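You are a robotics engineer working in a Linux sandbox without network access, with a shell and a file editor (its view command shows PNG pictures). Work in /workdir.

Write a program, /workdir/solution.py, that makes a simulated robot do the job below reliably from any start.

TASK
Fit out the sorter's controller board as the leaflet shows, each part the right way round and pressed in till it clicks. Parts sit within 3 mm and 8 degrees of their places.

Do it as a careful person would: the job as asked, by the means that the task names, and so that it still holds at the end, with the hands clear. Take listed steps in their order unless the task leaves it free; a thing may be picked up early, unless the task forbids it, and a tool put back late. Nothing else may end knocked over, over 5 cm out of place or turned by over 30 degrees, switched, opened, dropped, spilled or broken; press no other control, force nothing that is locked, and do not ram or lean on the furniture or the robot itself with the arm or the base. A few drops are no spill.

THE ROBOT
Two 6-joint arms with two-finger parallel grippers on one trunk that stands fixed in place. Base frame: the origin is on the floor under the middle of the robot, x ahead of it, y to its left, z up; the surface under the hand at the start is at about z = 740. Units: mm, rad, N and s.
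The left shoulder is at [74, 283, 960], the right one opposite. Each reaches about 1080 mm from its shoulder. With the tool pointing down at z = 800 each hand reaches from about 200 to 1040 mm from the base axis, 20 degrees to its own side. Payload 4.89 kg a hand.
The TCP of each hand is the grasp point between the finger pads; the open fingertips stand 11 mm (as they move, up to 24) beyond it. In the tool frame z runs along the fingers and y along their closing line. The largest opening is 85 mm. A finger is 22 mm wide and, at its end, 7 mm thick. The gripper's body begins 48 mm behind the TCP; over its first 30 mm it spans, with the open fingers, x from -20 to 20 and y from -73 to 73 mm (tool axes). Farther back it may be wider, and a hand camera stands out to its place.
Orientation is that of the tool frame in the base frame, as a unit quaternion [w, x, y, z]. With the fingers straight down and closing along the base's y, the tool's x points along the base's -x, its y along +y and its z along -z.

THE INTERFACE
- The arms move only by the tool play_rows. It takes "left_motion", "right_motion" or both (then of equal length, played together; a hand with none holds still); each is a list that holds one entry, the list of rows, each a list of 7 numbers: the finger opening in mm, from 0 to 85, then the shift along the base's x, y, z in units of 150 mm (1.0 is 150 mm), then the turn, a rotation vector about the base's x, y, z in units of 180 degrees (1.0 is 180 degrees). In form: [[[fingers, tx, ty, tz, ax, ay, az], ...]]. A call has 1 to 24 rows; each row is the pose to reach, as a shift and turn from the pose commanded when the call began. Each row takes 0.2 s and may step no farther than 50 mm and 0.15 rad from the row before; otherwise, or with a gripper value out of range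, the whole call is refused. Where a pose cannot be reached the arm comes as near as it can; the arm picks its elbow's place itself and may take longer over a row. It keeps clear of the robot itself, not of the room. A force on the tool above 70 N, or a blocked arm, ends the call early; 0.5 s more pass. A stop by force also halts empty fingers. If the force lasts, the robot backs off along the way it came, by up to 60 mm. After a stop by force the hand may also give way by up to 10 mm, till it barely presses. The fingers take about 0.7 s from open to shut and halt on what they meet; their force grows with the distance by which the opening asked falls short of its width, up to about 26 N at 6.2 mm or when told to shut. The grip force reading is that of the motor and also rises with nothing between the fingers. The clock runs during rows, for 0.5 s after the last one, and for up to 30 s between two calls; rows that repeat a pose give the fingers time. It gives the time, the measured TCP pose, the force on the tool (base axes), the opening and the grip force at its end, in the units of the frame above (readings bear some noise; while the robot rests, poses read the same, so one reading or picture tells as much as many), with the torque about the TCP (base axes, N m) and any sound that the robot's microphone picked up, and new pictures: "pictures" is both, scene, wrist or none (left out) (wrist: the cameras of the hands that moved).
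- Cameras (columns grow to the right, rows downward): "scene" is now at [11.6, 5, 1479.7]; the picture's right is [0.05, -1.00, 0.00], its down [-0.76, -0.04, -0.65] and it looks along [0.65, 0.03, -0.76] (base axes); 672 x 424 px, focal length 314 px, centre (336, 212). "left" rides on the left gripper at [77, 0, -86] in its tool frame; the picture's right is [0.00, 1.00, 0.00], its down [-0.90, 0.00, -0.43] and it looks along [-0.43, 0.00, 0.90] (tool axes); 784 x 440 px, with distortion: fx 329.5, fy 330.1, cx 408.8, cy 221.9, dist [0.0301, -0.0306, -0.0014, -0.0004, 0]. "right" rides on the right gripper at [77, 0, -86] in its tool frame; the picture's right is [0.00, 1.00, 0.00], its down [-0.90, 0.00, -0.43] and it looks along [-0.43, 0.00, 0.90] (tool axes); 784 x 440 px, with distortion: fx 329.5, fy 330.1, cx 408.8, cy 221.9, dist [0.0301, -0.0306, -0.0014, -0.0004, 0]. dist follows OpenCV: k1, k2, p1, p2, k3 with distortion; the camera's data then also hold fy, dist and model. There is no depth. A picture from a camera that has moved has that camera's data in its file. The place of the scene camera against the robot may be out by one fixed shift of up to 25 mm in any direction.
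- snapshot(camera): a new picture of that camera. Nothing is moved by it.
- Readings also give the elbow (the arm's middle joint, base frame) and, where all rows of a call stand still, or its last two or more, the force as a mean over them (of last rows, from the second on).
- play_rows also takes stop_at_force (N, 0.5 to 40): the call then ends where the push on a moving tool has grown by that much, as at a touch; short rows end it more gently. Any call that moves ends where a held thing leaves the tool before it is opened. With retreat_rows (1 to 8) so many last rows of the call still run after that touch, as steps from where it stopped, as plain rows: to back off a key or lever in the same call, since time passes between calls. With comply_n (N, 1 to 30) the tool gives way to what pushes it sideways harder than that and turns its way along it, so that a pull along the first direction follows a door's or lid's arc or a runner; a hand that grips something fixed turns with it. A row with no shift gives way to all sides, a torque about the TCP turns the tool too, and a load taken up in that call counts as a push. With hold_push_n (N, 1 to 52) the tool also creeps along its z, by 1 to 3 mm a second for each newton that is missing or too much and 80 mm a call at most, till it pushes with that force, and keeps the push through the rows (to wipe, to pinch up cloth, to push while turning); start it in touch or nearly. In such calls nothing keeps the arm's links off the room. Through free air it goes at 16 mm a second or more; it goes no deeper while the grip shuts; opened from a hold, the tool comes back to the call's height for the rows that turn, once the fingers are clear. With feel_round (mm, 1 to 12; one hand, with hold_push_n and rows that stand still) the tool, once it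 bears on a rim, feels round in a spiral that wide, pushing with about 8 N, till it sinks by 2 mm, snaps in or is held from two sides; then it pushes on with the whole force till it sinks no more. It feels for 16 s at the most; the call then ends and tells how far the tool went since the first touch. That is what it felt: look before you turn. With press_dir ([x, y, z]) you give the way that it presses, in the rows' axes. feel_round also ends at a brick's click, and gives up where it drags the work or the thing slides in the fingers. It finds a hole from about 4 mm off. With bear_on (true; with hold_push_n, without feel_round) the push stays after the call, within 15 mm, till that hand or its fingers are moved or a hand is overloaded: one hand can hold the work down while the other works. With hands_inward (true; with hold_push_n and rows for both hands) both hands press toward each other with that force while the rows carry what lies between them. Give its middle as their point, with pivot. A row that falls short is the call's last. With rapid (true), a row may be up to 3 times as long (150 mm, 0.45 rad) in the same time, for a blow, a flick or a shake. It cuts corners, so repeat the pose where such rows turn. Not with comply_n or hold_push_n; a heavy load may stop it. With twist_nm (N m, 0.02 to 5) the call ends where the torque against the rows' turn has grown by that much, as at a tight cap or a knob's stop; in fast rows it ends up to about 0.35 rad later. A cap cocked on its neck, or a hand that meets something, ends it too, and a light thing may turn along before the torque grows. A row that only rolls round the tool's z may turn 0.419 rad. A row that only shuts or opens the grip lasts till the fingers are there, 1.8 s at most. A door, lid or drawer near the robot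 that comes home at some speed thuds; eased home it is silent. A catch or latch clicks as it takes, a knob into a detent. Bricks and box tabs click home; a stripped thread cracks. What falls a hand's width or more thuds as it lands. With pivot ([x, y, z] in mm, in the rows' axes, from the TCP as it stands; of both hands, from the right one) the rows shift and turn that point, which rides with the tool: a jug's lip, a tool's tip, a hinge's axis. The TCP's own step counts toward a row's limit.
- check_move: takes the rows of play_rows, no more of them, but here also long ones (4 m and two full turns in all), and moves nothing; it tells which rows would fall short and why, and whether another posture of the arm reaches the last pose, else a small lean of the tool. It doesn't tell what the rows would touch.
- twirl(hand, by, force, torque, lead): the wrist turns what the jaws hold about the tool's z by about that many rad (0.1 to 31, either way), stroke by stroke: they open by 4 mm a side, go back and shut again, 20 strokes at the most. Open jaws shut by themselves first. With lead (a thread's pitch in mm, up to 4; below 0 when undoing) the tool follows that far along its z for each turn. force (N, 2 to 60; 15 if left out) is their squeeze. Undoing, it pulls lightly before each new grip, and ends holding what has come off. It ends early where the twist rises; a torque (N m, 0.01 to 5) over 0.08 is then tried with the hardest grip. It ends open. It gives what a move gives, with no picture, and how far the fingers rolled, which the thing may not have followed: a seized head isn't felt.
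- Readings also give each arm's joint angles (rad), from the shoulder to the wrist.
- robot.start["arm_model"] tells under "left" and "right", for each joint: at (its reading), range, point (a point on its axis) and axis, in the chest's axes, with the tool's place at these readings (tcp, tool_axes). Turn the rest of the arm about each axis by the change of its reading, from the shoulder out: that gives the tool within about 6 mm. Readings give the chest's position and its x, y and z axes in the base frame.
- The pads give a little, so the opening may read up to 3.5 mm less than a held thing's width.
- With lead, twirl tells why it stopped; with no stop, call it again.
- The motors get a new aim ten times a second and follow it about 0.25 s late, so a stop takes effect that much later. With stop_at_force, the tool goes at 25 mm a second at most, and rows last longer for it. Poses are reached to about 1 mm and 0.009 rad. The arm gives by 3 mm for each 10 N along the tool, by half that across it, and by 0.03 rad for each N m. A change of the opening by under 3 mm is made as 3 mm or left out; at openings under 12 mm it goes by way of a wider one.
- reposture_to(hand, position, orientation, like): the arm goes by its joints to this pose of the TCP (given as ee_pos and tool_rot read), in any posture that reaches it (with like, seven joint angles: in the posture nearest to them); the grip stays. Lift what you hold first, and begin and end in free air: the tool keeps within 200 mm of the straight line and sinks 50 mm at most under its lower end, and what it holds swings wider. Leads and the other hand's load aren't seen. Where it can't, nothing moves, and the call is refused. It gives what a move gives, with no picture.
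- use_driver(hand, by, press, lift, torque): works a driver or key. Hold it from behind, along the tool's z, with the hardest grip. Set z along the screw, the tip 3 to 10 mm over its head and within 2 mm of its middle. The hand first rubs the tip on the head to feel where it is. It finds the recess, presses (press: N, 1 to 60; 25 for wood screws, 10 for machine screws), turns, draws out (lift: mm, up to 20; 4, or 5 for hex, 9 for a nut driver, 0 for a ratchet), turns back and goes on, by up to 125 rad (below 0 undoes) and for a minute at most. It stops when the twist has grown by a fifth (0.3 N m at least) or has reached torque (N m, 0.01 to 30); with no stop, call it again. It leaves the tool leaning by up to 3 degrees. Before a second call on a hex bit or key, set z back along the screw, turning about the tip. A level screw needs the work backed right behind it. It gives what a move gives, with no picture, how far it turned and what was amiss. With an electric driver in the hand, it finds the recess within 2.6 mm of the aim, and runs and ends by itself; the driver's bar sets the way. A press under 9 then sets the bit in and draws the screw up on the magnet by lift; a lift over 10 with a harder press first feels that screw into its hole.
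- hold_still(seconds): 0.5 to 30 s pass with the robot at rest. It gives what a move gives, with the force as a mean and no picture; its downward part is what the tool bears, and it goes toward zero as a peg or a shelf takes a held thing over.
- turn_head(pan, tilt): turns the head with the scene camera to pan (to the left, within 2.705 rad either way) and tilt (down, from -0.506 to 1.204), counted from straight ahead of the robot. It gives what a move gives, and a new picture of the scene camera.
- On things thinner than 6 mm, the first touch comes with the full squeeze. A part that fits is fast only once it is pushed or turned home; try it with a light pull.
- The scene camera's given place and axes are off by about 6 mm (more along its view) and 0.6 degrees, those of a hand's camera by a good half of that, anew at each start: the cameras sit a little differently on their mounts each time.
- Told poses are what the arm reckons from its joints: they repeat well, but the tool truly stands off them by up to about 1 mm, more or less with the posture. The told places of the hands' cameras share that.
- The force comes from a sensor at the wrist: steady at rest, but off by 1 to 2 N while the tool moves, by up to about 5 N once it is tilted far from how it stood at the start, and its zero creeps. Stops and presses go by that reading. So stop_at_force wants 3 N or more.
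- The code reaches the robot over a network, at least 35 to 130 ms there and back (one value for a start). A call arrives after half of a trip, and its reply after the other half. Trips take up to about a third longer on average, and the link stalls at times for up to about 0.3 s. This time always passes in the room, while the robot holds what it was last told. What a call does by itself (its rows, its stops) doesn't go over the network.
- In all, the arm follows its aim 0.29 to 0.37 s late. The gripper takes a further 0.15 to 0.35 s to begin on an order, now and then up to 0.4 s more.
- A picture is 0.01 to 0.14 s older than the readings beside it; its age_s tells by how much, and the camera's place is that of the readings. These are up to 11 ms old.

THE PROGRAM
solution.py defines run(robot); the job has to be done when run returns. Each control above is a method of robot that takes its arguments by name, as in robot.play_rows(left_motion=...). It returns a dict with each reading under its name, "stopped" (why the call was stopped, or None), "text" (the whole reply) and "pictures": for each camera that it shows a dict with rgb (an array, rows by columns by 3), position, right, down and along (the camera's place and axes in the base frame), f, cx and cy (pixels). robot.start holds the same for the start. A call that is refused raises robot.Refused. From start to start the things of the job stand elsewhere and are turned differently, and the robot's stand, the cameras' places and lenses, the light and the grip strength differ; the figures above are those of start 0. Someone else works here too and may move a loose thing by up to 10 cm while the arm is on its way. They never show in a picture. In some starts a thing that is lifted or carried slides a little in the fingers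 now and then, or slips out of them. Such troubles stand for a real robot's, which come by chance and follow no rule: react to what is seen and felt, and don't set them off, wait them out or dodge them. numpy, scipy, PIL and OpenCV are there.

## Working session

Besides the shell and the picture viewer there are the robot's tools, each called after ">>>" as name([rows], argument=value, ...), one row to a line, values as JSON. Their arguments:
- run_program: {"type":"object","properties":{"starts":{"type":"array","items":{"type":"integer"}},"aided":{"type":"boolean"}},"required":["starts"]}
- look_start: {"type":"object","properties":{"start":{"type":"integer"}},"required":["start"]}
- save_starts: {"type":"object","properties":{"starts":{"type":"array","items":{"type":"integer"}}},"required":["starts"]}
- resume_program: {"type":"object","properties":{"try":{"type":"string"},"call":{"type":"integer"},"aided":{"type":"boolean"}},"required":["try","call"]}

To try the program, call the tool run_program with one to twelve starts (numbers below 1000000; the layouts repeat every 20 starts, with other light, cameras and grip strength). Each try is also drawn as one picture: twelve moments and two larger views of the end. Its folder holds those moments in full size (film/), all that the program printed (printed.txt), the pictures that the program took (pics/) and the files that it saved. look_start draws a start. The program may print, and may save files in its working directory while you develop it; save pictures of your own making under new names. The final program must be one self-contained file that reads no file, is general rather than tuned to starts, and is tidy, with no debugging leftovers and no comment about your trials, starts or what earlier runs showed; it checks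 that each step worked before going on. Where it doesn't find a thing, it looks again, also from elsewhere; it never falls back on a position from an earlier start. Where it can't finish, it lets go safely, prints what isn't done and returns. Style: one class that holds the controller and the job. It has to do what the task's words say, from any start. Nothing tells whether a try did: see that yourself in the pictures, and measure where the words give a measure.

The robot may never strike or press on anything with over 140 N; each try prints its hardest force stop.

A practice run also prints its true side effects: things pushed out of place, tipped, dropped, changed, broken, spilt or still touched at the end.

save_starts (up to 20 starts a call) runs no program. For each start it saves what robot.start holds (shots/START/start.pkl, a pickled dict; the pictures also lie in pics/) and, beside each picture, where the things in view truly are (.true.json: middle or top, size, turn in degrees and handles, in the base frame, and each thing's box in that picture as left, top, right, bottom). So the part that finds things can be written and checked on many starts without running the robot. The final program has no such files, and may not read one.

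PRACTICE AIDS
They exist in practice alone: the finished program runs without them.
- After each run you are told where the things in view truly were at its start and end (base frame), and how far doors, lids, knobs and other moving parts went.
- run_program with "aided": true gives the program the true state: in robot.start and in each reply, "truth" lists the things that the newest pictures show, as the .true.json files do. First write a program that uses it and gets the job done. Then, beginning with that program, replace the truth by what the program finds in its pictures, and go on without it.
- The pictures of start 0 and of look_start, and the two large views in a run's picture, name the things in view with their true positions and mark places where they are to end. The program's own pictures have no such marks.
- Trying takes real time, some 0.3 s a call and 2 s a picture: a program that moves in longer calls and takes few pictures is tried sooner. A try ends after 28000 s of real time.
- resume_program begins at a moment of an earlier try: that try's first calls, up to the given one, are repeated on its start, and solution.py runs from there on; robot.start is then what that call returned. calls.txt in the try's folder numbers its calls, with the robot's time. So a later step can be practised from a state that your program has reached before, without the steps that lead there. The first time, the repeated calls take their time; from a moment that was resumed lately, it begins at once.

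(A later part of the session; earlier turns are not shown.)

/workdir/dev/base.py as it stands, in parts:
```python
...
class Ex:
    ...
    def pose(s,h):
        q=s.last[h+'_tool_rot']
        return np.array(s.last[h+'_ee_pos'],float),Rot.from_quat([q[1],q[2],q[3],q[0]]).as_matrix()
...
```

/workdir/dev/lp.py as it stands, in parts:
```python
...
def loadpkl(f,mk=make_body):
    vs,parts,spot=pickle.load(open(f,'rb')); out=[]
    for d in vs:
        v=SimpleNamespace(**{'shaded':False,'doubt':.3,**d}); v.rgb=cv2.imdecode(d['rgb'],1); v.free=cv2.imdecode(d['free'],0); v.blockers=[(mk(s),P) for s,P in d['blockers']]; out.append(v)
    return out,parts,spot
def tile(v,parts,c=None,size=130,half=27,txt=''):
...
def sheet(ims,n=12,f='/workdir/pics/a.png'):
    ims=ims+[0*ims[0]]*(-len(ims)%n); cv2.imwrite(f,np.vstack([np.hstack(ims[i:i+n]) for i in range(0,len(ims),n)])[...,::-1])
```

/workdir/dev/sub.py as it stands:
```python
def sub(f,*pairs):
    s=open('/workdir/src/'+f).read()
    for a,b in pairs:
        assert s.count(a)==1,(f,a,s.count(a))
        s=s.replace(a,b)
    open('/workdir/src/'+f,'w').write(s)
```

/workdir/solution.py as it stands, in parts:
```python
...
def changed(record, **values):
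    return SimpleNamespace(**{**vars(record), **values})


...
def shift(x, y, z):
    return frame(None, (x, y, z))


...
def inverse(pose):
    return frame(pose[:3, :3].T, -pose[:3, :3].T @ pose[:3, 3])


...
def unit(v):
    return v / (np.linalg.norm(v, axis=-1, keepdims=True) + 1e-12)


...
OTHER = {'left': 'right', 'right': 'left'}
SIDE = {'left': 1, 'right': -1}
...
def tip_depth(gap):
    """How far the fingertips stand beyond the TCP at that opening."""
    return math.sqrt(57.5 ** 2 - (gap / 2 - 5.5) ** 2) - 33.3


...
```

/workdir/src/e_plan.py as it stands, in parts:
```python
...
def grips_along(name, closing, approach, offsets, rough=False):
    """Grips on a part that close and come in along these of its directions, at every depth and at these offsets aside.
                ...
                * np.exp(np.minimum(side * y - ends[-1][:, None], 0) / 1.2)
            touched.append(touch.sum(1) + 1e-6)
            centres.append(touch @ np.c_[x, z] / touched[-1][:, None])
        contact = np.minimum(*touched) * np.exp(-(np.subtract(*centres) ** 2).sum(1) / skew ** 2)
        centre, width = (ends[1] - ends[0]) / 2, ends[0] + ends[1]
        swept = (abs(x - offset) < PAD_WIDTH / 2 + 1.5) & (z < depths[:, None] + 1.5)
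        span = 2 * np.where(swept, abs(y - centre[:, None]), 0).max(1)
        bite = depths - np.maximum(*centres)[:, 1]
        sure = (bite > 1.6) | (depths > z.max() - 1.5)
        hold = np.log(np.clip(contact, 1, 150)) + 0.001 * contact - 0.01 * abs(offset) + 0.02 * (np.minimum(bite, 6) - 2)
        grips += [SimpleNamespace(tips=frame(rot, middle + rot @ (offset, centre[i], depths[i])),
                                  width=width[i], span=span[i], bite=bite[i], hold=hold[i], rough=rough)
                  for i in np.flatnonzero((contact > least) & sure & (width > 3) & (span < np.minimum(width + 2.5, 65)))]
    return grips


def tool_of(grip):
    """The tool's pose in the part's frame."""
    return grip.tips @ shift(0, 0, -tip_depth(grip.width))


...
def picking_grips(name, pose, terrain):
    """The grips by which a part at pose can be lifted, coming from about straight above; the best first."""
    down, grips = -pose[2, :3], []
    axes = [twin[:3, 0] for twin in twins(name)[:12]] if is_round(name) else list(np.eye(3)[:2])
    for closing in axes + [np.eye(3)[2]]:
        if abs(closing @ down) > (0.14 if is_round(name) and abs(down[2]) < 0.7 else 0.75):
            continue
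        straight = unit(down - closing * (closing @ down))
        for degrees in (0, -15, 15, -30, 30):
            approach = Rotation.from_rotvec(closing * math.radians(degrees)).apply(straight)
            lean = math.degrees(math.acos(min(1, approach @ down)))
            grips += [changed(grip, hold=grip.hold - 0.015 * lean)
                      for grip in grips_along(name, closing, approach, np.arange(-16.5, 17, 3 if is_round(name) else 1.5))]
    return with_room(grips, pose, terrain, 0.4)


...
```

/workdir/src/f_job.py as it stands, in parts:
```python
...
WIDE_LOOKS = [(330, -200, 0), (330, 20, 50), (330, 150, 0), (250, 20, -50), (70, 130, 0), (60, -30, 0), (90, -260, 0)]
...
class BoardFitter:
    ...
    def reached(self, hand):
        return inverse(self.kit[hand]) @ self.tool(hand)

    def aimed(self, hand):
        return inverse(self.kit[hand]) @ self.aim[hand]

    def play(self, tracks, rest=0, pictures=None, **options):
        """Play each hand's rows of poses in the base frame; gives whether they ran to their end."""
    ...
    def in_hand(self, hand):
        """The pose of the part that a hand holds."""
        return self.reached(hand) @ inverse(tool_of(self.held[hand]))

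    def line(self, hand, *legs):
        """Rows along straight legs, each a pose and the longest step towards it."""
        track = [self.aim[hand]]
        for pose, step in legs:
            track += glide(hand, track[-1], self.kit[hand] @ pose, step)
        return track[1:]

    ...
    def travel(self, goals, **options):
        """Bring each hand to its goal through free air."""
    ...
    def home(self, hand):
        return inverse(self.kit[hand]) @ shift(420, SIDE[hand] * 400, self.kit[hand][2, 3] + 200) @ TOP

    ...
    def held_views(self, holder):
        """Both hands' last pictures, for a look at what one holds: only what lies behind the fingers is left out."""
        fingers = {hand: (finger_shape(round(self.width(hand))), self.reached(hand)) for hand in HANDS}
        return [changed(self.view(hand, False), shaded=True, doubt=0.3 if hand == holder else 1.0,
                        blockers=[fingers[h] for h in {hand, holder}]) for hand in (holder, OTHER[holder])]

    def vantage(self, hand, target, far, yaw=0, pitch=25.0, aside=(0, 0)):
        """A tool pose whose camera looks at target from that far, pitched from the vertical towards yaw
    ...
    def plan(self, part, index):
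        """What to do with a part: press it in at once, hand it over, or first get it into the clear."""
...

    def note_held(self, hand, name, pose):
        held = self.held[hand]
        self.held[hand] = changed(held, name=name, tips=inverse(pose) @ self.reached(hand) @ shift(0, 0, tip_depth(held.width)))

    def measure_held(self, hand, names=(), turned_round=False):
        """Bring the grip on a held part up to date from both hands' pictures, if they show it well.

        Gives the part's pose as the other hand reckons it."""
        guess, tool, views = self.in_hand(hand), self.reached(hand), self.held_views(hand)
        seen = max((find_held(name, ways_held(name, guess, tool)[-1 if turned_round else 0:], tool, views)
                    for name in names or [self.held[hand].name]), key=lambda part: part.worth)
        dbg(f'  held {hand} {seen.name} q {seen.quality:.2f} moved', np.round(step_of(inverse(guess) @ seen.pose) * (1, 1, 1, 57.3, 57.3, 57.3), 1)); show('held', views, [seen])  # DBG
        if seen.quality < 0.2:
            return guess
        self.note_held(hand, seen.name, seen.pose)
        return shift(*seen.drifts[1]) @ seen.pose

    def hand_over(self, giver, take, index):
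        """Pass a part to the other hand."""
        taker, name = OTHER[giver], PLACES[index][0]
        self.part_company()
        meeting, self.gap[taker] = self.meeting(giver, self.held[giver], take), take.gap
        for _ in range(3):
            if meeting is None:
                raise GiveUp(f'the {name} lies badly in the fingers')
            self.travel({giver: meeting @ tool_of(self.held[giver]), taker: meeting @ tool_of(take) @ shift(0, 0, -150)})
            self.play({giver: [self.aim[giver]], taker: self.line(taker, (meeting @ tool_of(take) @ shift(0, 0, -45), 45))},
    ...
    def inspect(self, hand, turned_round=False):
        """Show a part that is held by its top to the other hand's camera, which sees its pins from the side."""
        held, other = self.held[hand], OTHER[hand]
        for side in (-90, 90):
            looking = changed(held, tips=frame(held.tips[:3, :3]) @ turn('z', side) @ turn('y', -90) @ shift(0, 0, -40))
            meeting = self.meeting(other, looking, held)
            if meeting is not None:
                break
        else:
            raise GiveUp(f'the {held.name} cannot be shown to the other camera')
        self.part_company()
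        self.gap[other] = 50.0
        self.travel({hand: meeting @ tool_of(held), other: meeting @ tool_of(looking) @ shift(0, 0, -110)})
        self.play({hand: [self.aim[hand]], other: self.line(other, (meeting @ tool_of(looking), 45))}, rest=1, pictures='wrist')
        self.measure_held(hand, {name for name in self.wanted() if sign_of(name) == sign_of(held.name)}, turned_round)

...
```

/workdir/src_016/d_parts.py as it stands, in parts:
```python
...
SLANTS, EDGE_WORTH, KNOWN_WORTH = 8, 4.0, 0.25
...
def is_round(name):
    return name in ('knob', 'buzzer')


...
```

```bash
cd /workdir && grep -n '.\{121,\}' src/*.py | grep -v "# DBG" | cut -c1-190; python - <<'E'
import ast,re,collections
s=open('/workdir/solution.py').read(); t=ast.parse(s)
names=[n.name for n in ast.walk(t) if isinstance(n,(ast.FunctionDef,ast.ClassDef))]+[x.id for n in t.body if isinstance(n,ast.Assign) for tg in n.targets for x in ast.walk(tg) if isinstance(x,ast.Name)]
print([n for n in names if len(re.findall(r'\b'+n+r'\b',s))<2])
for f in ast.walk(t):
    if isinstance(f,ast.FunctionDef):
        st={x.id for x in ast.walk(f) if isinstance(x,ast.Name) and isinstance(x.ctx,ast.Store)}|{a.arg for a in f.args.args}
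        ld={x.id for x in ast.walk(f) if isinstance(x,ast.Name) and isinstance(x.ctx,ast.Load)}
        if st-ld-{'_','self'}: print(f.name,st-ld-{'_','self'})
E
```

```text
src/d_parts.py:129:        row[len(points) + index] = EDGE_WORTH * shape.lengths[index] * np.linalg.norm(np.cross(shape.tangents[index], line), axis=1)
src/d_parts.py:352:             'relay': (None, 13, 6), 'fuse': (None, 5, 4), 'plug': (None, 9, 4), 'knob': (None, 15, 4), 'buzzer': (None, 17, 4)}
src/e_plan.py:47:        hold = np.log(np.clip(contact, 1, 150)) + 0.001 * contact - 0.01 * abs(offset) + 0.02 * (np.minimum(bite, 6) - 2)
src/e_plan.py:50:                  for i in np.flatnonzero((contact > least) & sure & (width > 3) & (span < np.minimum(width + 2.5, 65)))]
src/e_plan.py:128:                      for grip in grips_along(name, closing, approach, np.arange(-16.5, 17, 3 if is_round(name) else 1.5))]
src/e_plan.py:133:    """The grips from straight above at any heading, which may be good for no more than moving a part; the best first."""
src/f_job.py:166:            if math.dist(self.aimed(other)[:2, 3], goal[:2, 3]) < 330 or SIDE[hand] * (self.aimed(other) - goal)[0, 3] < 100:
src/f_job.py:228:                             other: self.vantage(other, (SIDE[hand] * x, y, 0), 280, side_yaw)}, rest=1, pictures='wrist')
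src/f_job.py:287:            views += [self.look_at(hand, (-SIDE[hand] * x, y, 0), 290, yaw=SIDE[hand] * yaw) for x, y, yaw in WIDE_LOOKS]
src/f_job.py:502:            return plan.worth - sum(unit(old.slide) @ unit(plan.slide) > 0.95 for old in self.tried if old.way == 'shove')
src/f_job.py:590:        arrived = self.move(hand, (tool @ shift(0, 0, -7), 5), (tool @ shift(0, 0, 3 * flat), 1.5), rest=1, stop_at_force=5)
src/f_job.py:619:        self.held[hand] = changed(held, name=name, tips=inverse(pose) @ self.reached(hand) @ shift(0, 0, tip_depth(held.width)))
src/f_job.py:642:            self.travel({giver: meeting @ tool_of(self.held[giver]), taker: meeting @ tool_of(take) @ shift(0, 0, -150)})
src/f_job.py:643:            self.play({giver: [self.aim[giver]], taker: self.line(taker, (meeting @ tool_of(take) @ shift(0, 0, -45), 45))},
src/f_job.py:683:        self.play({hand: [self.aim[hand]], other: self.line(other, (meeting @ tool_of(looking), 45))}, rest=1, pictures='wrist')
src/f_job.py:739:        """Let go of a part that sticks in its socket, so that it can right itself, and push on it with the shut fingers."""
['__init__']
```

```bash
cd /workdir/dev && cat > e3.py <<'E'
from sub import sub
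sub('d_parts.py',
("""        row[len(points) + index] = EDGE_WORTH * shape.lengths[index] * np.linalg.norm(np.cross(shape.tangents[index], line), axis=1)
""","""        across = np.linalg.norm(np.cross(shape.tangents[index], line), axis=1)
        row[len(points) + index] = EDGE_WORTH * shape.lengths[index] * across
"""),
("""'plug': (None, 9, 4), 'knob': (None, 15, 4), 'buzzer': (None, 17, 4)}""","""'plug': (None, 9, 4),
             'knob': (None, 15, 4), 'buzzer': (None, 17, 4)}"""))
sub('e_plan.py',
("""        sure = (bite > 1.6) | (depths > z.max() - 1.5)
        hold = np.log(np.clip(contact, 1, 150)) + 0.001 * contact - 0.01 * abs(offset) + 0.02 * (np.minimum(bite, 6) - 2)
""","""        sure = (contact > least) & ((bite > 1.6) | (depths > z.max() - 1.5))
        hold = np.log(np.clip(contact, 1, 150)) + 0.001 * contact - 0.01 * abs(offset) + 0.02 * np.minimum(bite - 2, 4)
"""),
("np.flatnonzero((contact > least) & sure & (width > 3)","np.flatnonzero(sure & (width > 3)"),
("""    down, grips = -pose[2, :3], []
""","""    down, offsets, grips = -pose[2, :3], np.arange(-16.5, 17, 3 if is_round(name) else 1.5), []
"""),
("grips_along(name, closing, approach, np.arange(-16.5, 17, 3 if is_round(name) else 1.5))]","grips_along(name, closing, approach, offsets)]"),
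("""The grips from straight above at any heading, which may be good for no more than moving a part; the best first.""","""The grips from straight above at any heading, which may do only for moving a part; the best first."""))
sub('f_job.py',
("""            if math.dist(self.aimed(other)[:2, 3], goal[:2, 3]) < 330 or SIDE[hand] * (self.aimed(other) - goal)[0, 3] < 100:
                self.travel({other: self.home(other)})
            else:
                return self.travel({other: self.home(other), hand: goal}, **options)
""","""            x, y = (self.aimed(other) - goal)[:2, 3]
            if math.hypot(x, y) > 330 and SIDE[hand] * x > 100:
                return self.travel({other: self.home(other), hand: goal}, **options)
            self.travel({other: self.home(other)})
"""),
("""                             other: self.vantage(other, (SIDE[hand] * x, y, 0), 280, side_yaw)}, rest=1, pictures='wrist')
""","""                             other: self.vantage(other, (SIDE[hand] * x, y, 0), 280, side_yaw)},
                            rest=1, pictures='wrist')
"""),
("""yaw=SIDE[hand] * yaw) for x, y, yaw in WIDE_LOOKS]""","""yaw=SIDE[hand] * yaw)
                      for x, y, yaw in WIDE_LOOKS]"""),
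("""            return plan.worth - sum(unit(old.slide) @ unit(plan.slide) > 0.95 for old in self.tried if old.way == 'shove')

""","""            return plan.worth - sum(heading @ unit(plan.slide) > 0.95 for heading in tried)

        tried = [unit(plan.slide) for plan in self.tried if plan.way == 'shove']
"""),
("""(tool @ shift(0, 0, 3 * flat), 1.5), rest=1, stop_at_force=5)""","""(tool @ shift(0, 0, 3 * flat), 1.5),
                            rest=1, stop_at_force=5)"""),
("""    def note_held(self, hand, name, pose):
        held = self.held[hand]
        self.held[hand] = changed(held, name=name, tips=inverse(pose) @ self.reached(hand) @ shift(0, 0, tip_depth(held.width)))

""",""),
("""        guess, tool, views = self.in_hand(hand), self.reached(hand), self.held_views(hand)
""","""        held, guess, tool, views = self.held[hand], self.in_hand(hand), self.reached(hand), self.held_views(hand)
"""),
("for name in names or [self.held[hand].name])","for name in names or [held.name])"),
("""        self.note_held(hand, seen.name, seen.pose)
""","""        tips = inverse(seen.pose) @ tool @ shift(0, 0, tip_depth(held.width))
        self.held[hand] = changed(held, name=seen.name, tips=tips)
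"""),
("""    def hand_over(self, giver, take, index):
""","""    def bring_together(self, holder, tool, facing, run):
        \"\"\"Bring a hand to a tool pose, run the other one along its fingers to a pose facing it, and take pictures.\"\"\"
        other = OTHER[holder]
        self.travel({holder: tool, other: facing @ shift(0, 0, -run)})
        self.play({holder: [self.aim[holder]], other: self.line(other, (facing, 45))}, rest=1, pictures='wrist')

    def hand_over(self, giver, take, index):
"""),
("""            self.travel({giver: meeting @ tool_of(self.held[giver]), taker: meeting @ tool_of(take) @ shift(0, 0, -150)})
            self.play({giver: [self.aim[giver]], taker: self.line(taker, (meeting @ tool_of(take) @ shift(0, 0, -45), 45))},
                      rest=1, pictures='wrist')
""","""            self.bring_together(giver, meeting @ tool_of(self.held[giver]), meeting @ tool_of(take) @ shift(0, 0, -45))
"""),
("""        self.travel({hand: meeting @ tool_of(held), other: meeting @ tool_of(looking) @ shift(0, 0, -110)})
        self.play({hand: [self.aim[hand]], other: self.line(other, (meeting @ tool_of(looking), 45))}, rest=1, pictures='wrist')
""","""        self.bring_together(hand, meeting @ tool_of(held), meeting @ tool_of(looking))
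"""),
("def bring_together(self, holder, tool, facing, run):","def bring_together(self, holder, tool, facing):"),
("facing @ shift(0, 0, -run)","facing @ shift(0, 0, -105)"),
("""Let go of a part that sticks in its socket, so that it can right itself, and push on it with the shut fingers.""","""Let go of a part that sticks in its socket, so that it can right itself, and push it with the fingertips."""))
E
python e3.py && cd .. && python dev/build.py final && grep -n '.\{121,\}' solution.py | cut -c1-150; python -c "import ast;ast.parse(open('solution.py').read())"; python dev/build.py debug
```

```text
(no output)
```

>>> run_program(starts=[60,61,62,63,64,65,66,67,68,69,70,71])

```text
start 60: the program ran to its end; ended at 1362 s after 511 calls; force stops 0; side effects: none; picture: runs/019_start60/film.png
truly, at the start (base frame, mm): blue relay middle [547.0, 347.0, 758.0], turned 166.0 degrees; orange relay middle [786.0, 277.0, 758.0], turned 162.0 degrees; blue relay middle [772.0, -264.0, 758.0], turned 72.0 degrees; orange relay middle [726.0, 211.0, 758.0], turned -107.0 degrees; yellow fuse middle [780.0, 142.0, 750.0], turned 133.0 degrees; red fuse middle [535.0, -262.0, 750.0], turned -120.0 degrees; purple fuse middle [683.0, -133.0, 750.0], turned 166.0 degrees; red driver board middle [768.0, 426.0, 752.0], turned -169.0 degrees; red driver board middle [698.0, -221.0, 758.0], turned 95.0 degrees; processor board middle [617.0, -131.0, 757.0], turned 110.0 degrees; display board middle [655.0, 265.0, 759.0], turned -90.0 degrees; short terminal plug middle [540.0, 398.0, 754.0], turned -60.0 degrees; long terminal plug middle [530.0, -215.0, 754.0], turned -116.0 degrees; short terminal plug middle [525.0, -94.0, 754.0], turned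 152.0 degrees; medium terminal plug middle [621.0, 219.0, 754.0], turned 22.0 degrees; black buzzer middle [743.0, -97.0, 758.0], turned 5.0 degrees
truly, at the end (base frame, mm): blue relay middle [698.0, 80.0, 778.0], turned -90.0 degrees; orange relay middle [698.0, 38.0, 778.0], turned -90.0 degrees; blue relay middle [698.0, 164.0, 778.0], turned -90.0 degrees; orange relay middle [698.0, 122.0, 778.0], turned -90.0 degrees; yellow fuse middle [706.0, -50.0, 774.0], turned -90.0 degrees; red fuse middle [674.0, -50.0, 774.0], turned -90.0 degrees; purple fuse middle [642.0, -50.0, 774.0], turned -90.0 degrees; red driver board middle [648.0, -12.0, 776.0], turned -90.0 degrees; red driver board middle [648.0, 30.0, 776.0], turned -90.0 degrees; processor board middle [648.0, 151.0, 773.0], turned -90.0 degrees; display board middle [648.0, 82.0, 772.0], turned -90.0 degrees; short terminal plug middle [596.0, 74.0, 774.0], turned -90.0 degrees; long terminal plug middle [596.0, 120.0, 775.0], turned -90.0 degrees; short terminal plug middle [596.0, 164.0, 774.0], turned -90.0 degrees; medium terminal plug middle [596.0, 30.0, 775.0], turned -90.0 degrees; black buzzer middle [698.0, -6.0, 773.0], turned -134.0 degrees
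Setback: the blue relay slipped out of the fingers.
Setback: the blue relay lies badly in the fingers.
Setback: the orange relay slipped out of the fingers.
Setback: the fingers did not get the purple fuse as planned.
All parts are fitted.

start 61: the program ran to its end; ended at 1177 s after 469 calls; force stops 0; side effects: none; picture: runs/019_start61/film.png
truly, at the start (base frame, mm): blue relay middle [651.0, 364.0, 754.0], turned 87.0 degrees; orange relay middle [553.0, 236.0, 758.0], turned 76.0 degrees; blue relay middle [488.0, -267.0, 758.0], turned -14.0 degrees; orange relay middle [709.0, 110.0, 758.0], turned 51.0 degrees; yellow fuse middle [636.0, 259.0, 750.0], turned 121.0 degrees; red fuse middle [737.0, -81.0, 750.0], turned 43.0 degrees; purple fuse middle [542.0, -199.0, 750.0], turned 18.0 degrees; red driver board middle [714.0, 305.0, 758.0], turned -61.0 degrees; red driver board middle [745.0, -231.0, 758.0], turned 25.0 degrees; processor board middle [605.0, -190.0, 760.0], turned -90.0 degrees; display board middle [605.0, 215.0, 759.0], turned -90.0 degrees; short terminal plug middle [604.0, 280.0, 754.0], turned 107.0 degrees; long terminal plug middle [532.0, -267.0, 754.0], turned 28.0 degrees; short terminal plug middle [569.0, -335.0, 752.0], turned 37.0 degrees; medium terminal plug middle [534.0, 165.0, 754.0], turned 171.0 degrees; black buzzer middle [706.0, -187.0, 758.0], turned -167.0 degrees
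truly, at the end (base frame, mm): blue relay middle [648.0, 30.0, 778.0], turned -90.0 degrees; orange relay middle [648.0, -12.0, 778.0], turned -90.0 degrees; blue relay middle [648.0, 114.0, 778.0], turned -90.0 degrees; orange relay middle [648.0, 72.0, 778.0], turned -90.0 degrees; yellow fuse middle [656.0, -99.0, 774.0], turned -90.0 degrees; red fuse middle [624.0, -100.0, 774.0], turned -90.0 degrees; purple fuse middle [592.0, -99.0, 774.0], turned -90.0 degrees; red driver board middle [598.0, -62.0, 776.0], turned -90.0 degrees; red driver board middle [598.0, -20.0, 776.0], turned -90.0 degrees; processor board middle [598.0, 101.0, 772.0], turned -90.0 degrees; display board middle [598.0, 32.0, 771.0], turned -90.0 degrees; short terminal plug middle [546.0, 24.0, 774.0], turned -90.0 degrees; long terminal plug middle [546.0, 70.0, 774.0], turned -90.0 degrees; short terminal plug middle [546.0, 114.0, 774.0], turned -90.0 degrees; medium terminal plug middle [546.0, -20.0, 775.0], turned -90.0 degrees; black buzzer middle [648.0, -56.0, 773.0], turned 104.0 degrees
Setback: the long plug has moved.
Setback: a place to look at is out of reach.
All parts are fitted.

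start 62: the program ran to its end; ended at 1253 s after 482 calls; force stops 0; side effects: none; picture: runs/019_start62/film.png
truly, at the start (base frame, mm): blue relay middle [551.0, 423.0, 752.0], turned -87.0 degrees; orange relay middle [603.0, 374.0, 758.0], turned -165.0 degrees; blue relay middle [767.0, -237.0, 758.0], turned 127.0 degrees; orange relay middle [758.0, 98.0, 758.0], turned -99.0 degrees; yellow fuse middle [627.0, 359.0, 750.0], turned -78.0 degrees; red fuse middle [553.0, -276.0, 750.0], turned 10.0 degrees; purple fuse middle [750.0, -146.0, 750.0], turned 37.0 degrees; red driver board middle [629.0, 447.0, 750.0], turned 167.0 degrees; red driver board middle [747.0, -316.0, 750.0], turned 60.0 degrees; processor board middle [655.0, -140.0, 760.0], turned -90.0 degrees; display board middle [655.0, 265.0, 759.0], turned -90.0 degrees; short terminal plug middle [565.0, 496.0, 746.0], turned 138.0 degrees; long terminal plug middle [529.0, -141.0, 754.0], turned 63.0 degrees; short terminal plug middle [808.0, -321.0, 746.0], turned 48.0 degrees; medium terminal plug middle [600.0, 220.0, 754.0], turned -3.0 degrees; black buzzer middle [700.0, -100.0, 758.0], turned 123.0 degrees
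truly, at the end (base frame, mm): blue relay middle [698.0, 164.0, 778.0], turned -90.0 degrees; orange relay middle [698.0, 38.0, 778.0], turned -90.0 degrees; blue relay middle [698.0, 80.0, 778.0], turned -90.0 degrees; orange relay middle [698.0, 122.0, 778.0], turned -90.0 degrees; yellow fuse middle [706.0, -50.0, 774.0], turned -90.0 degrees; red fuse middle [674.0, -50.0, 774.0], turned -90.0 degrees; purple fuse middle [642.0, -50.0, 774.0], turned 90.0 degrees; red driver board middle [648.0, 30.0, 776.0], turned -90.0 degrees; red driver board middle [648.0, -12.0, 776.0], turned -90.0 degrees; processor board middle [648.0, 150.0, 772.0], turned -90.0 degrees; display board middle [648.0, 82.0, 771.0], turned -90.0 degrees; short terminal plug middle [596.0, 164.0, 774.0], turned -90.0 degrees; long terminal plug middle [596.0, 120.0, 774.0], turned -90.0 degrees; short terminal plug middle [596.0, 74.0, 775.0], turned -90.0 degrees; medium terminal plug middle [596.0, 30.0, 774.0], turned -90.0 degrees; black buzzer middle [698.0, -6.0, 773.0], turned 33.0 degrees
Setback: the purple fuse slipped out of the fingers.
Setback: the purple fuse slipped out of the fingers.
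All parts are fitted.

start 63: the program ran to its end; ended at 1339 s after 506 calls; force stops 0; side effects: none; picture: runs/019_start63/film.png
truly, at the start (base frame, mm): blue relay middle [730.0, 280.0, 758.0], turned -151.0 degrees; orange relay middle [509.0, 399.0, 758.0], turned -174.0 degrees; blue relay middle [489.0, -122.0, 758.0], turned -52.0 degrees; orange relay middle [719.0, 215.0, 758.0], turned 139.0 degrees; yellow fuse middle [556.0, 443.0, 750.0], turned 73.0 degrees; red fuse middle [716.0, -189.0, 750.0], turned -118.0 degrees; purple fuse middle [530.0, -75.0, 762.0], turned -90.0 degrees; red driver board middle [751.0, 463.0, 751.0], turned -179.0 degrees; red driver board middle [654.0, -188.0, 758.0], turned 179.0 degrees; processor board middle [605.0, -90.0, 760.0], turned -90.0 degrees; display board middle [605.0, 315.0, 759.0], turned -90.0 degrees; short terminal plug middle [682.0, 388.0, 754.0], turned -90.0 degrees; long terminal plug middle [752.0, 42.0, 754.0], turned -101.0 degrees; short terminal plug middle [698.0, -242.0, 750.0], turned 113.0 degrees; medium terminal plug middle [562.0, 295.0, 754.0], turned -140.0 degrees; black buzzer middle [707.0, -77.0, 758.0], turned -143.0 degrees
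truly, at the end (base frame, mm): blue relay middle [648.0, 214.0, 778.0], turned -90.0 degrees; orange relay middle [648.0, 88.0, 778.0], turned -90.0 degrees; blue relay middle [648.0, 130.0, 778.0], turned -90.0 degrees; orange relay middle [648.0, 172.0, 778.0], turned -90.0 degrees; yellow fuse middle [656.0, 1.0, 774.0], turned -90.0 degrees; red fuse middle [624.0, 0.0, 774.0], turned -90.0 degrees; purple fuse middle [592.0, 0.0, 774.0], turned 90.0 degrees; red driver board middle [598.0, 38.0, 776.0], turned -90.0 degrees; red driver board middle [598.0, 80.0, 776.0], turned -90.0 degrees; processor board middle [598.0, 200.0, 772.0], turned -90.0 degrees; display board middle [598.0, 132.0, 772.0], turned -90.0 degrees; short terminal plug middle [546.0, 214.0, 774.0], turned -90.0 degrees; long terminal plug middle [546.0, 170.0, 774.0], turned -90.0 degrees; short terminal plug middle [546.0, 124.0, 774.0], turned -90.0 degrees; medium terminal plug middle [546.0, 80.0, 774.0], turned -90.0 degrees; black buzzer middle [648.0, 44.0, 773.0], turned 125.0 degrees
Setback: the display slipped out of the fingers.
Setback: the purple fuse slipped out of the fingers.
All parts are fitted.

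start 64: the program ran to its end; ended at 1570 s after 585 calls; force stops 0; side effects: none; picture: runs/019_start64/film.png
truly, at the start (base frame, mm): blue relay middle [653.0, 473.0, 750.0], turned -138.0 degrees; orange relay middle [592.0, 474.0, 750.0], turned 36.0 degrees; blue relay middle [737.0, -289.0, 754.0], turned -110.0 degrees; orange relay middle [758.0, 206.0, 758.0], turned 134.0 degrees; yellow fuse middle [796.0, 421.0, 750.0], turned -70.0 degrees; red fuse middle [785.0, -34.0, 750.0], turned 94.0 degrees; purple fuse middle [609.0, -58.0, 750.0], turned -93.0 degrees; red driver board middle [579.0, 330.0, 758.0], turned -93.0 degrees; red driver board middle [746.0, -167.0, 758.0], turned -77.0 degrees; processor board middle [655.0, -90.0, 760.0], turned -90.0 degrees; display board middle [643.0, 289.0, 757.0], turned -113.0 degrees; short terminal plug middle [546.0, 303.0, 754.0], turned -137.0 degrees; long terminal plug middle [682.0, -284.0, 749.0], turned -19.0 degrees; short terminal plug middle [609.0, -164.0, 754.0], turned -46.0 degrees; medium terminal plug middle [580.0, 295.0, 762.0], turned 0.0 degrees; black buzzer middle [730.0, -75.0, 761.0], turned -90.0 degrees
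truly, at the end (base frame, mm): blue relay middle [698.0, 214.0, 778.0], turned -90.0 degrees; orange relay middle [698.0, 172.0, 778.0], turned -90.0 degrees; blue relay middle [698.0, 130.0, 778.0], turned -90.0 degrees; orange relay middle [698.0, 88.0, 778.0], turned -90.0 degrees; yellow fuse middle [706.0, 0.0, 774.0], turned -90.0 degrees; red fuse middle [674.0, 0.0, 774.0], turned -90.0 degrees; purple fuse middle [642.0, 0.0, 774.0], turned -90.0 degrees; red driver board middle [648.0, 80.0, 776.0], turned -90.0 degrees; red driver board middle [648.0, 38.0, 776.0], turned -90.0 degrees; processor board middle [648.0, 201.0, 772.0], turned -90.0 degrees; display board middle [648.0, 132.0, 772.0], turned -90.0 degrees; short terminal plug middle [596.0, 214.0, 775.0], turned -90.0 degrees; long terminal plug middle [596.0, 170.0, 774.0], turned -90.0 degrees; short terminal plug middle [596.0, 124.0, 775.0], turned -90.0 degrees; medium terminal plug middle [596.0, 80.0, 774.0], turned -90.0 degrees; black buzzer middle [698.0, 44.0, 773.0], turned 180.0 degrees
Setback: the display slipped out of the fingers.
Setback: the display slipped out of the fingers.
Setback: the driver slipped out of the fingers.
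Setback: the blue relay slipped out of the fingers.
Setback: the yellow fuse lies badly in the fingers.
Setback: the red fuse slipped out of the fingers.
Setback: the long plug slipped out of the fingers.
Setback: the fingers did not get the short plug as planned.
All parts are fitted.

start 65: the program ran to its end; ended at 1218 s after 482 calls; force stops 0; side effects: none; picture: runs/019_start65/film.png
truly, at the start (base frame, mm): blue relay middle [566.0, 240.0, 758.0], turned 153.0 degrees; orange relay middle [694.0, 348.0, 758.0], turned -17.0 degrees; blue relay middle [644.0, -238.0, 758.0], turned 57.0 degrees; orange relay middle [713.0, 88.0, 758.0], turned 89.0 degrees; yellow fuse middle [606.0, 249.0, 750.0], turned 50.0 degrees; red fuse middle [544.0, -389.0, 745.0], turned 36.0 degrees; purple fuse middle [620.0, -192.0, 763.0], turned 37.0 degrees; red driver board middle [700.0, 221.0, 758.0], turned 95.0 degrees; red driver board middle [698.0, -270.0, 758.0], turned -96.0 degrees; processor board middle [570.0, -166.0, 757.0], turned 90.0 degrees; display board middle [593.0, 178.0, 757.0], turned -12.0 degrees; short terminal plug middle [507.0, 319.0, 754.0], turned -61.0 degrees; long terminal plug middle [741.0, -199.0, 754.0], turned -33.0 degrees; short terminal plug middle [740.0, -326.0, 754.0], turned -164.0 degrees; medium terminal plug middle [530.0, 195.0, 762.0], turned 0.0 degrees; black buzzer middle [708.0, -181.0, 757.0], turned -89.0 degrees
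truly, at the end (base frame, mm): blue relay middle [648.0, 30.0, 778.0], turned -90.0 degrees; orange relay middle [648.0, -12.0, 778.0], turned -90.0 degrees; blue relay middle [648.0, 114.0, 778.0], turned -91.0 degrees; orange relay middle [648.0, 72.0, 778.0], turned -90.0 degrees; yellow fuse middle [656.0, -100.0, 774.0], turned -90.0 degrees; red fuse middle [624.0, -100.0, 774.0], turned -90.0 degrees; purple fuse middle [592.0, -100.0, 774.0], turned 90.0 degrees; red driver board middle [598.0, -62.0, 776.0], turned -90.0 degrees; red driver board middle [598.0, -20.0, 776.0], turned -90.0 degrees; processor board middle [598.0, 100.0, 772.0], turned -90.0 degrees; display board middle [598.0, 32.0, 771.0], turned -90.0 degrees; short terminal plug middle [546.0, 24.0, 775.0], turned -90.0 degrees; long terminal plug middle [546.0, 70.0, 774.0], turned -90.0 degrees; short terminal plug middle [546.0, 114.0, 775.0], turned -90.0 degrees; medium terminal plug middle [546.0, -20.0, 775.0], turned -90.0 degrees; black buzzer middle [648.0, -56.0, 773.0], turned -75.0 degrees
All parts are fitted.

start 66: the program ran to its end; ended at 1496 s after 544 calls; force stops 0; side effects: none; picture: runs/019_start66/film.png
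truly, at the start (base frame, mm): blue relay middle [840.0, 129.0, 758.0], turned -18.0 degrees; orange relay middle [776.0, 362.0, 755.0], turned 165.0 degrees; blue relay middle [691.0, -341.0, 756.0], turned 27.0 degrees; orange relay middle [809.0, 189.0, 758.0], turned 120.0 degrees; yellow fuse middle [748.0, 309.0, 750.0], turned -15.0 degrees; red fuse middle [593.0, -379.0, 746.0], turned 101.0 degrees; purple fuse middle [630.0, -175.0, 762.0], turned -90.0 degrees; red driver board middle [607.0, 322.0, 758.0], turned 37.0 degrees; red driver board middle [863.0, -347.0, 750.0], turned 174.0 degrees; processor board middle [705.0, -190.0, 760.0], turned -90.0 degrees; display board middle [705.0, 215.0, 759.0], turned -90.0 degrees; short terminal plug middle [658.0, 360.0, 746.0], turned -111.0 degrees; long terminal plug middle [837.0, -215.0, 754.0], turned 166.0 degrees; short terminal plug middle [817.0, -64.0, 754.0], turned 136.0 degrees; medium terminal plug middle [664.0, 195.0, 754.0], turned -93.0 degrees; black buzzer middle [739.0, -165.0, 758.0], turned 0.0 degrees
truly, at the end (base frame, mm): blue relay middle [749.0, 30.0, 778.0], turned -90.0 degrees; orange relay middle [749.0, 72.0, 778.0], turned -90.0 degrees; blue relay middle [749.0, 114.0, 778.0], turned -90.0 degrees; orange relay middle [749.0, -12.0, 778.0], turned -90.0 degrees; yellow fuse middle [757.0, -100.0, 774.0], turned -90.0 degrees; red fuse middle [725.0, -100.0, 774.0], turned -90.0 degrees; purple fuse middle [693.0, -100.0, 774.0], turned 90.0 degrees; red driver board middle [699.0, -20.0, 776.0], turned -90.0 degrees; red driver board middle [699.0, -62.0, 776.0], turned -90.0 degrees; processor board middle [699.0, 100.0, 772.0], turned -90.0 degrees; display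 board middle [699.0, 32.0, 772.0], turned -90.0 degrees; short terminal plug middle [647.0, 24.0, 775.0], turned -90.0 degrees; long terminal plug middle [647.0, 70.0, 775.0], turned -90.0 degrees; short terminal plug middle [647.0, 114.0, 774.0], turned -90.0 degrees; medium terminal plug middle [646.0, -20.0, 775.0], turned -90.0 degrees; black buzzer middle [749.0, -56.0, 773.0], turned -87.0 degrees
Setback: the processor slipped out of the fingers.
Setback: the blue relay slipped out of the fingers.
Setback: the orange relay lies badly in the fingers.
Setback: the fingers did not get the yellow fuse as planned.
Setback: the purple fuse slipped out of the fingers.
Setback: the medium plug slipped out of the fingers.
All parts are fitted.

start 67: the program ran to its end; ended at 1252 s after 471 calls; force stops 0; side effects: none; picture: runs/019_start67/film.png
truly, at the start (base frame, mm): blue relay middle [581.0, 234.0, 758.0], turned -106.0 degrees; orange relay middle [642.0, 343.0, 750.0], turned 30.0 degrees; blue relay middle [808.0, -363.0, 758.0], turned -164.0 degrees; orange relay middle [766.0, 98.0, 758.0], turned -178.0 degrees; yellow fuse middle [606.0, 283.0, 750.0], turned -5.0 degrees; red fuse middle [518.0, -365.0, 747.0], turned 16.0 degrees; purple fuse middle [596.0, -204.0, 750.0], turned -174.0 degrees; red driver board middle [673.0, 217.0, 758.0], turned -38.0 degrees; red driver board middle [756.0, -356.0, 758.0], turned -3.0 degrees; processor board middle [655.0, -239.0, 760.0], turned -90.0 degrees; display board middle [655.0, 165.0, 759.0], turned -90.0 degrees; short terminal plug middle [779.0, 141.0, 754.0], turned -9.0 degrees; long terminal plug middle [769.0, -91.0, 754.0], turned -61.0 degrees; short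 terminal plug middle [798.0, -144.0, 754.0], turned 160.0 degrees; medium terminal plug middle [580.0, 145.0, 762.0], turned 0.0 degrees; black buzzer middle [730.0, -225.0, 761.0], turned -90.0 degrees
truly, at the end (base frame, mm): blue relay middle [698.0, -20.0, 778.0], turned -90.0 degrees; orange relay middle [698.0, 22.0, 778.0], turned -90.0 degrees; blue relay middle [698.0, 64.0, 778.0], turned -90.0 degrees; orange relay middle [698.0, -62.0, 778.0], turned -90.0 degrees; yellow fuse middle [706.0, -150.0, 774.0], turned -90.0 degrees; red fuse middle [674.0, -150.0, 774.0], turned -90.0 degrees; purple fuse middle [642.0, -150.0, 774.0], turned -90.0 degrees; red driver board middle [648.0, -112.0, 776.0], turned -90.0 degrees; red driver board middle [648.0, -70.0, 776.0], turned -90.0 degrees; processor board middle [648.0, 51.0, 772.0], turned -90.0 degrees; display board middle [648.0, -18.0, 772.0], turned -90.0 degrees; short terminal plug middle [596.0, -26.0, 774.0], turned -90.0 degrees; long terminal plug middle [596.0, 20.0, 774.0], turned -90.0 degrees; short terminal plug middle [596.0, 64.0, 774.0], turned -90.0 degrees; medium terminal plug middle [596.0, -70.0, 774.0], turned -90.0 degrees; black buzzer middle [698.0, -106.0, 773.0], turned 176.0 degrees
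Setback: the fingers did not get the knob as planned.
All parts are fitted.

start 68: the program ran to its end; ended at 1117 s after 440 calls; force stops 0; side effects: none; picture: runs/019_start68/film.png
truly, at the start (base frame, mm): blue relay middle [832.0, 218.0, 754.0], turned -45.0 degrees; orange relay middle [592.0, 271.0, 752.0], turned 68.0 degrees; blue relay middle [651.0, -445.0, 754.0], turned -66.0 degrees; orange relay middle [703.0, 83.0, 758.0], turned -9.0 degrees; yellow fuse middle [529.0, 210.0, 750.0], turned -21.0 degrees; red fuse middle [796.0, -206.0, 750.0], turned 23.0 degrees; purple fuse middle [699.0, -264.0, 750.0], turned -131.0 degrees; red driver board middle [653.0, 300.0, 750.0], turned -161.0 degrees; red driver board middle [764.0, -469.0, 753.0], turned -116.0 degrees; processor board middle [655.0, -290.0, 760.0], turned -90.0 degrees; display board middle [655.0, 115.0, 759.0], turned -90.0 degrees; short terminal plug middle [609.0, 177.0, 754.0], turned 125.0 degrees; long terminal plug middle [706.0, -485.0, 749.0], turned -150.0 degrees; short terminal plug middle [512.0, -417.0, 748.0], turned 130.0 degrees; medium terminal plug middle [580.0, 95.0, 762.0], turned 0.0 degrees; black buzzer middle [755.0, -131.0, 758.0], turned -1.0 degrees
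truly, at the end (base frame, mm): blue relay middle [698.0, 14.0, 778.0], turned -90.0 degrees; orange relay middle [698.0, -28.0, 778.0], turned -90.0 degrees; blue relay middle [698.0, -71.0, 778.0], turned -89.0 degrees; orange relay middle [698.0, -112.0, 778.0], turned -90.0 degrees; yellow fuse middle [706.0, -200.0, 774.0], turned -90.0 degrees; red fuse middle [674.0, -200.0, 774.0], turned -90.0 degrees; purple fuse middle [642.0, -201.0, 774.0], turned -90.0 degrees; red driver board middle [648.0, -120.0, 776.0], turned -90.0 degrees; red driver board middle [648.0, -162.0, 776.0], turned -90.0 degrees; processor board middle [648.0, 0.0, 772.0], turned -90.0 degrees; display board middle [648.0, -68.0, 771.0], turned -90.0 degrees; short terminal plug middle [596.0, -76.0, 774.0], turned -90.0 degrees; long terminal plug middle [596.0, -30.0, 774.0], turned -90.0 degrees; short terminal plug middle [596.0, 14.0, 774.0], turned -90.0 degrees; medium terminal plug middle [596.0, -120.0, 774.0], turned -90.0 degrees; black buzzer middle [698.0, -156.0, 773.0], turned -95.0 degrees
All parts are fitted.

start 69: the program ran to its end; ended at 1115 s after 437 calls; force stops 0; side effects: none; picture: runs/019_start69/film.png
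truly, at the start (base frame, mm): blue relay middle [624.0, 276.0, 758.0], turned -10.0 degrees; orange relay middle [721.0, 175.0, 764.0], turned 92.0 degrees; blue relay middle [571.0, -326.0, 760.0], turned -169.0 degrees; orange relay middle [730.0, 145.0, 766.0], turned -88.0 degrees; yellow fuse middle [548.0, 150.0, 750.0], turned -91.0 degrees; red fuse middle [529.0, -344.0, 750.0], turned -131.0 degrees; purple fuse middle [620.0, -214.0, 750.0], turned -84.0 degrees; red driver board middle [725.0, 310.0, 754.0], turned 169.0 degrees; red driver board middle [773.0, -350.0, 758.0], turned -146.0 degrees; processor board middle [655.0, -240.0, 760.0], turned -90.0 degrees; display board middle [655.0, 165.0, 759.0], turned -90.0 degrees; short terminal plug middle [589.0, 342.0, 746.0], turned -82.0 degrees; long terminal plug middle [768.0, -136.0, 754.0], turned 141.0 degrees; short terminal plug middle [784.0, -269.0, 754.0], turned -11.0 degrees; medium terminal plug middle [581.0, 122.0, 754.0], turned 7.0 degrees; black buzzer middle [712.0, -246.0, 758.0], turned 140.0 degrees
truly, at the end (base frame, mm): blue relay middle [698.0, -20.0, 778.0], turned -90.0 degrees; orange relay middle [698.0, -62.0, 778.0], turned -90.0 degrees; blue relay middle [698.0, 64.0, 778.0], turned -90.0 degrees; orange relay middle [698.0, 22.0, 778.0], turned -90.0 degrees; yellow fuse middle [706.0, -150.0, 774.0], turned -90.0 degrees; red fuse middle [674.0, -150.0, 774.0], turned -90.0 degrees; purple fuse middle [642.0, -150.0, 774.0], turned -90.0 degrees; red driver board middle [648.0, -70.0, 776.0], turned -90.0 degrees; red driver board middle [648.0, -112.0, 776.0], turned -90.0 degrees; processor board middle [648.0, 50.0, 772.0], turned -90.0 degrees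; display board middle [648.0, -18.0, 771.0], turned -90.0 degrees; short terminal plug middle [596.0, 64.0, 774.0], turned -90.0 degrees; long terminal plug middle [596.0, 20.0, 774.0], turned -90.0 degrees; short terminal plug middle [596.0, -26.0, 774.0], turned -90.0 degrees; medium terminal plug middle [596.0, -70.0, 775.0], turned -90.0 degrees; black buzzer middle [698.0, -106.0, 773.0], turned -20.0 degrees
All parts are fitted.

start 70: the program ran to its end; ended at 1176 s after 457 calls; force stops 0; side effects: none; picture: runs/019_start70/film.png
truly, at the start (base frame, mm): blue relay middle [646.0, 353.0, 758.0], turned 151.0 degrees; orange relay middle [491.0, 323.0, 758.0], turned -9.0 degrees; blue relay middle [523.0, -385.0, 750.0], turned -100.0 degrees; orange relay middle [722.0, 130.0, 758.0], turned 2.0 degrees; yellow fuse middle [548.0, 420.0, 742.0], turned -120.0 degrees; red fuse middle [727.0, -78.0, 750.0], turned -171.0 degrees; purple fuse middle [708.0, -190.0, 750.0], turned -119.0 degrees; red driver board middle [601.0, 367.0, 750.0], turned 115.0 degrees; red driver board middle [745.0, -217.0, 758.0], turned 180.0 degrees; processor board middle [605.0, -190.0, 760.0], turned -90.0 degrees; display board middle [640.0, 205.0, 757.0], turned -136.0 degrees; short terminal plug middle [551.0, 341.0, 754.0], turned 74.0 degrees; long terminal plug middle [679.0, -381.0, 748.0], turned -166.0 degrees; short terminal plug middle [764.0, -313.0, 754.0], turned -147.0 degrees; medium terminal plug middle [548.0, 219.0, 754.0], turned -46.0 degrees; black buzzer middle [659.0, -189.0, 758.0], turned 14.0 degrees
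truly, at the end (base frame, mm): blue relay middle [648.0, 30.0, 778.0], turned -90.0 degrees; orange relay middle [648.0, 72.0, 778.0], turned -90.0 degrees; blue relay middle [648.0, 115.0, 778.0], turned -90.0 degrees; orange relay middle [648.0, -12.0, 778.0], turned -90.0 degrees; yellow fuse middle [656.0, -99.0, 774.0], turned -90.0 degrees; red fuse middle [624.0, -100.0, 774.0], turned -90.0 degrees; purple fuse middle [592.0, -100.0, 774.0], turned -90.0 degrees; red driver board middle [598.0, -20.0, 776.0], turned -90.0 degrees; red driver board middle [598.0, -62.0, 776.0], turned -90.0 degrees; processor board middle [598.0, 101.0, 772.0], turned -90.0 degrees; display board middle [598.0, 32.0, 772.0], turned -90.0 degrees; short terminal plug middle [546.0, 25.0, 774.0], turned -90.0 degrees; long terminal plug middle [546.0, 70.0, 775.0], turned -90.0 degrees; short terminal plug middle [546.0, 114.0, 774.0], turned -90.0 degrees; medium terminal plug middle [546.0, -20.0, 775.0], turned -90.0 degrees; black buzzer middle [648.0, -56.0, 773.0], turned -105.0 degrees
Setback: the blue relay lies badly in the fingers.
Setback: the short plug has moved.
All parts are fitted.

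start 71: the program ran to its end; ended at 1216 s after 463 calls; force stops 0; side effects: none; picture: runs/019_start71/film.png
truly, at the start (base frame, mm): blue relay middle [771.0, 360.0, 754.0], turned 61.0 degrees; orange relay middle [742.0, 136.0, 758.0], turned -106.0 degrees; blue relay middle [657.0, -355.0, 750.0], turned 52.0 degrees; orange relay middle [680.0, 195.0, 766.0], turned -90.0 degrees; yellow fuse middle [724.0, 293.0, 750.0], turned -144.0 degrees; red fuse middle [502.0, -222.0, 750.0], turned -154.0 degrees; purple fuse middle [646.0, -143.0, 750.0], turned -169.0 degrees; red driver board middle [651.0, 269.0, 758.0], turned 126.0 degrees; red driver board middle [697.0, -354.0, 750.0], turned -104.0 degrees; processor board middle [605.0, -190.0, 760.0], turned -90.0 degrees; display board middle [587.0, 198.0, 757.0], turned -131.0 degrees; short terminal plug middle [546.0, 356.0, 752.0], turned 180.0 degrees; long terminal plug middle [825.0, -225.0, 746.0], turned 7.0 degrees; short terminal plug middle [569.0, -248.0, 754.0], turned -170.0 degrees; medium terminal plug middle [548.0, 169.0, 754.0], turned 92.0 degrees; black buzzer middle [557.0, -171.0, 758.0], turned 73.0 degrees
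truly, at the end (base frame, mm): blue relay middle [648.0, 114.0, 778.0], turned -90.0 degrees; orange relay middle [648.0, 72.0, 778.0], turned -90.0 degrees; blue relay middle [648.0, 30.0, 778.0], turned -90.0 degrees; orange relay middle [648.0, -12.0, 778.0], turned -90.0 degrees; yellow fuse middle [656.0, -100.0, 774.0], turned -90.0 degrees; red fuse middle [624.0, -100.0, 774.0], turned -90.0 degrees; purple fuse middle [592.0, -100.0, 774.0], turned -90.0 degrees; red driver board middle [598.0, -62.0, 776.0], turned -90.0 degrees; red driver board middle [598.0, -20.0, 776.0], turned -90.0 degrees; processor board middle [598.0, 100.0, 772.0], turned -90.0 degrees; display board middle [598.0, 32.0, 771.0], turned -90.0 degrees; short terminal plug middle [546.0, 24.0, 774.0], turned -90.0 degrees; long terminal plug middle [546.0, 70.0, 774.0], turned -90.0 degrees; short terminal plug middle [546.0, 114.0, 774.0], turned -90.0 degrees; medium terminal plug middle [546.0, -20.0, 774.0], turned -90.0 degrees; black buzzer middle [648.0, -56.0, 773.0], turned -20.0 degrees
Setback: the purple fuse slipped out of the fingers.
All parts are fitted.
```

```bash
cd /workdir && cp -r src src_019 && cd dev && cat > w4.py <<'E'
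from lp import *
ims=[]
for r in sorted(glob.glob(f'../runs/{sys.argv[1]}_start*')):
    vs,_,_=loadpkl(sorted(glob.glob(r+'/d*_rev.pkl'))[-1])
    ims+=[tile(vs[k],[],np.array([92,-50,28.]),220,30,r[-2:]) for k in (3,5)]
sheet(ims,6)
E
OMP_NUM_THREADS=1 python w4.py 019; grep -h "  review" ../runs/019_*/log.txt | sed 's/np.float[0-9]*//g; s/[()]//g' | awk '{m=9; for(i=3;i<=NF;i+=2){v=$i+0; if(v<m)m=v}; print NF, "min", m, "knob", $(NF-2)}' | tr '\n' ';'
```

```text
35 min 0.47 knob 0.78,;35 min 0.43 knob 0.78,;35 min 0.43 knob 0.75,;35 min 0.45 knob 0.78,;35 min 0.39 knob 0.78,;35 min 0.42 knob 0.77,;35 min 0.46 knob 0.71,;35 min 0.39 knob 0.72,;35 min 0.39 knob 0.71,;35 min 0.4 knob 0.79,;35 min 0.45 knob 0.79,;35 min 0.41 knob 0.77,;
```

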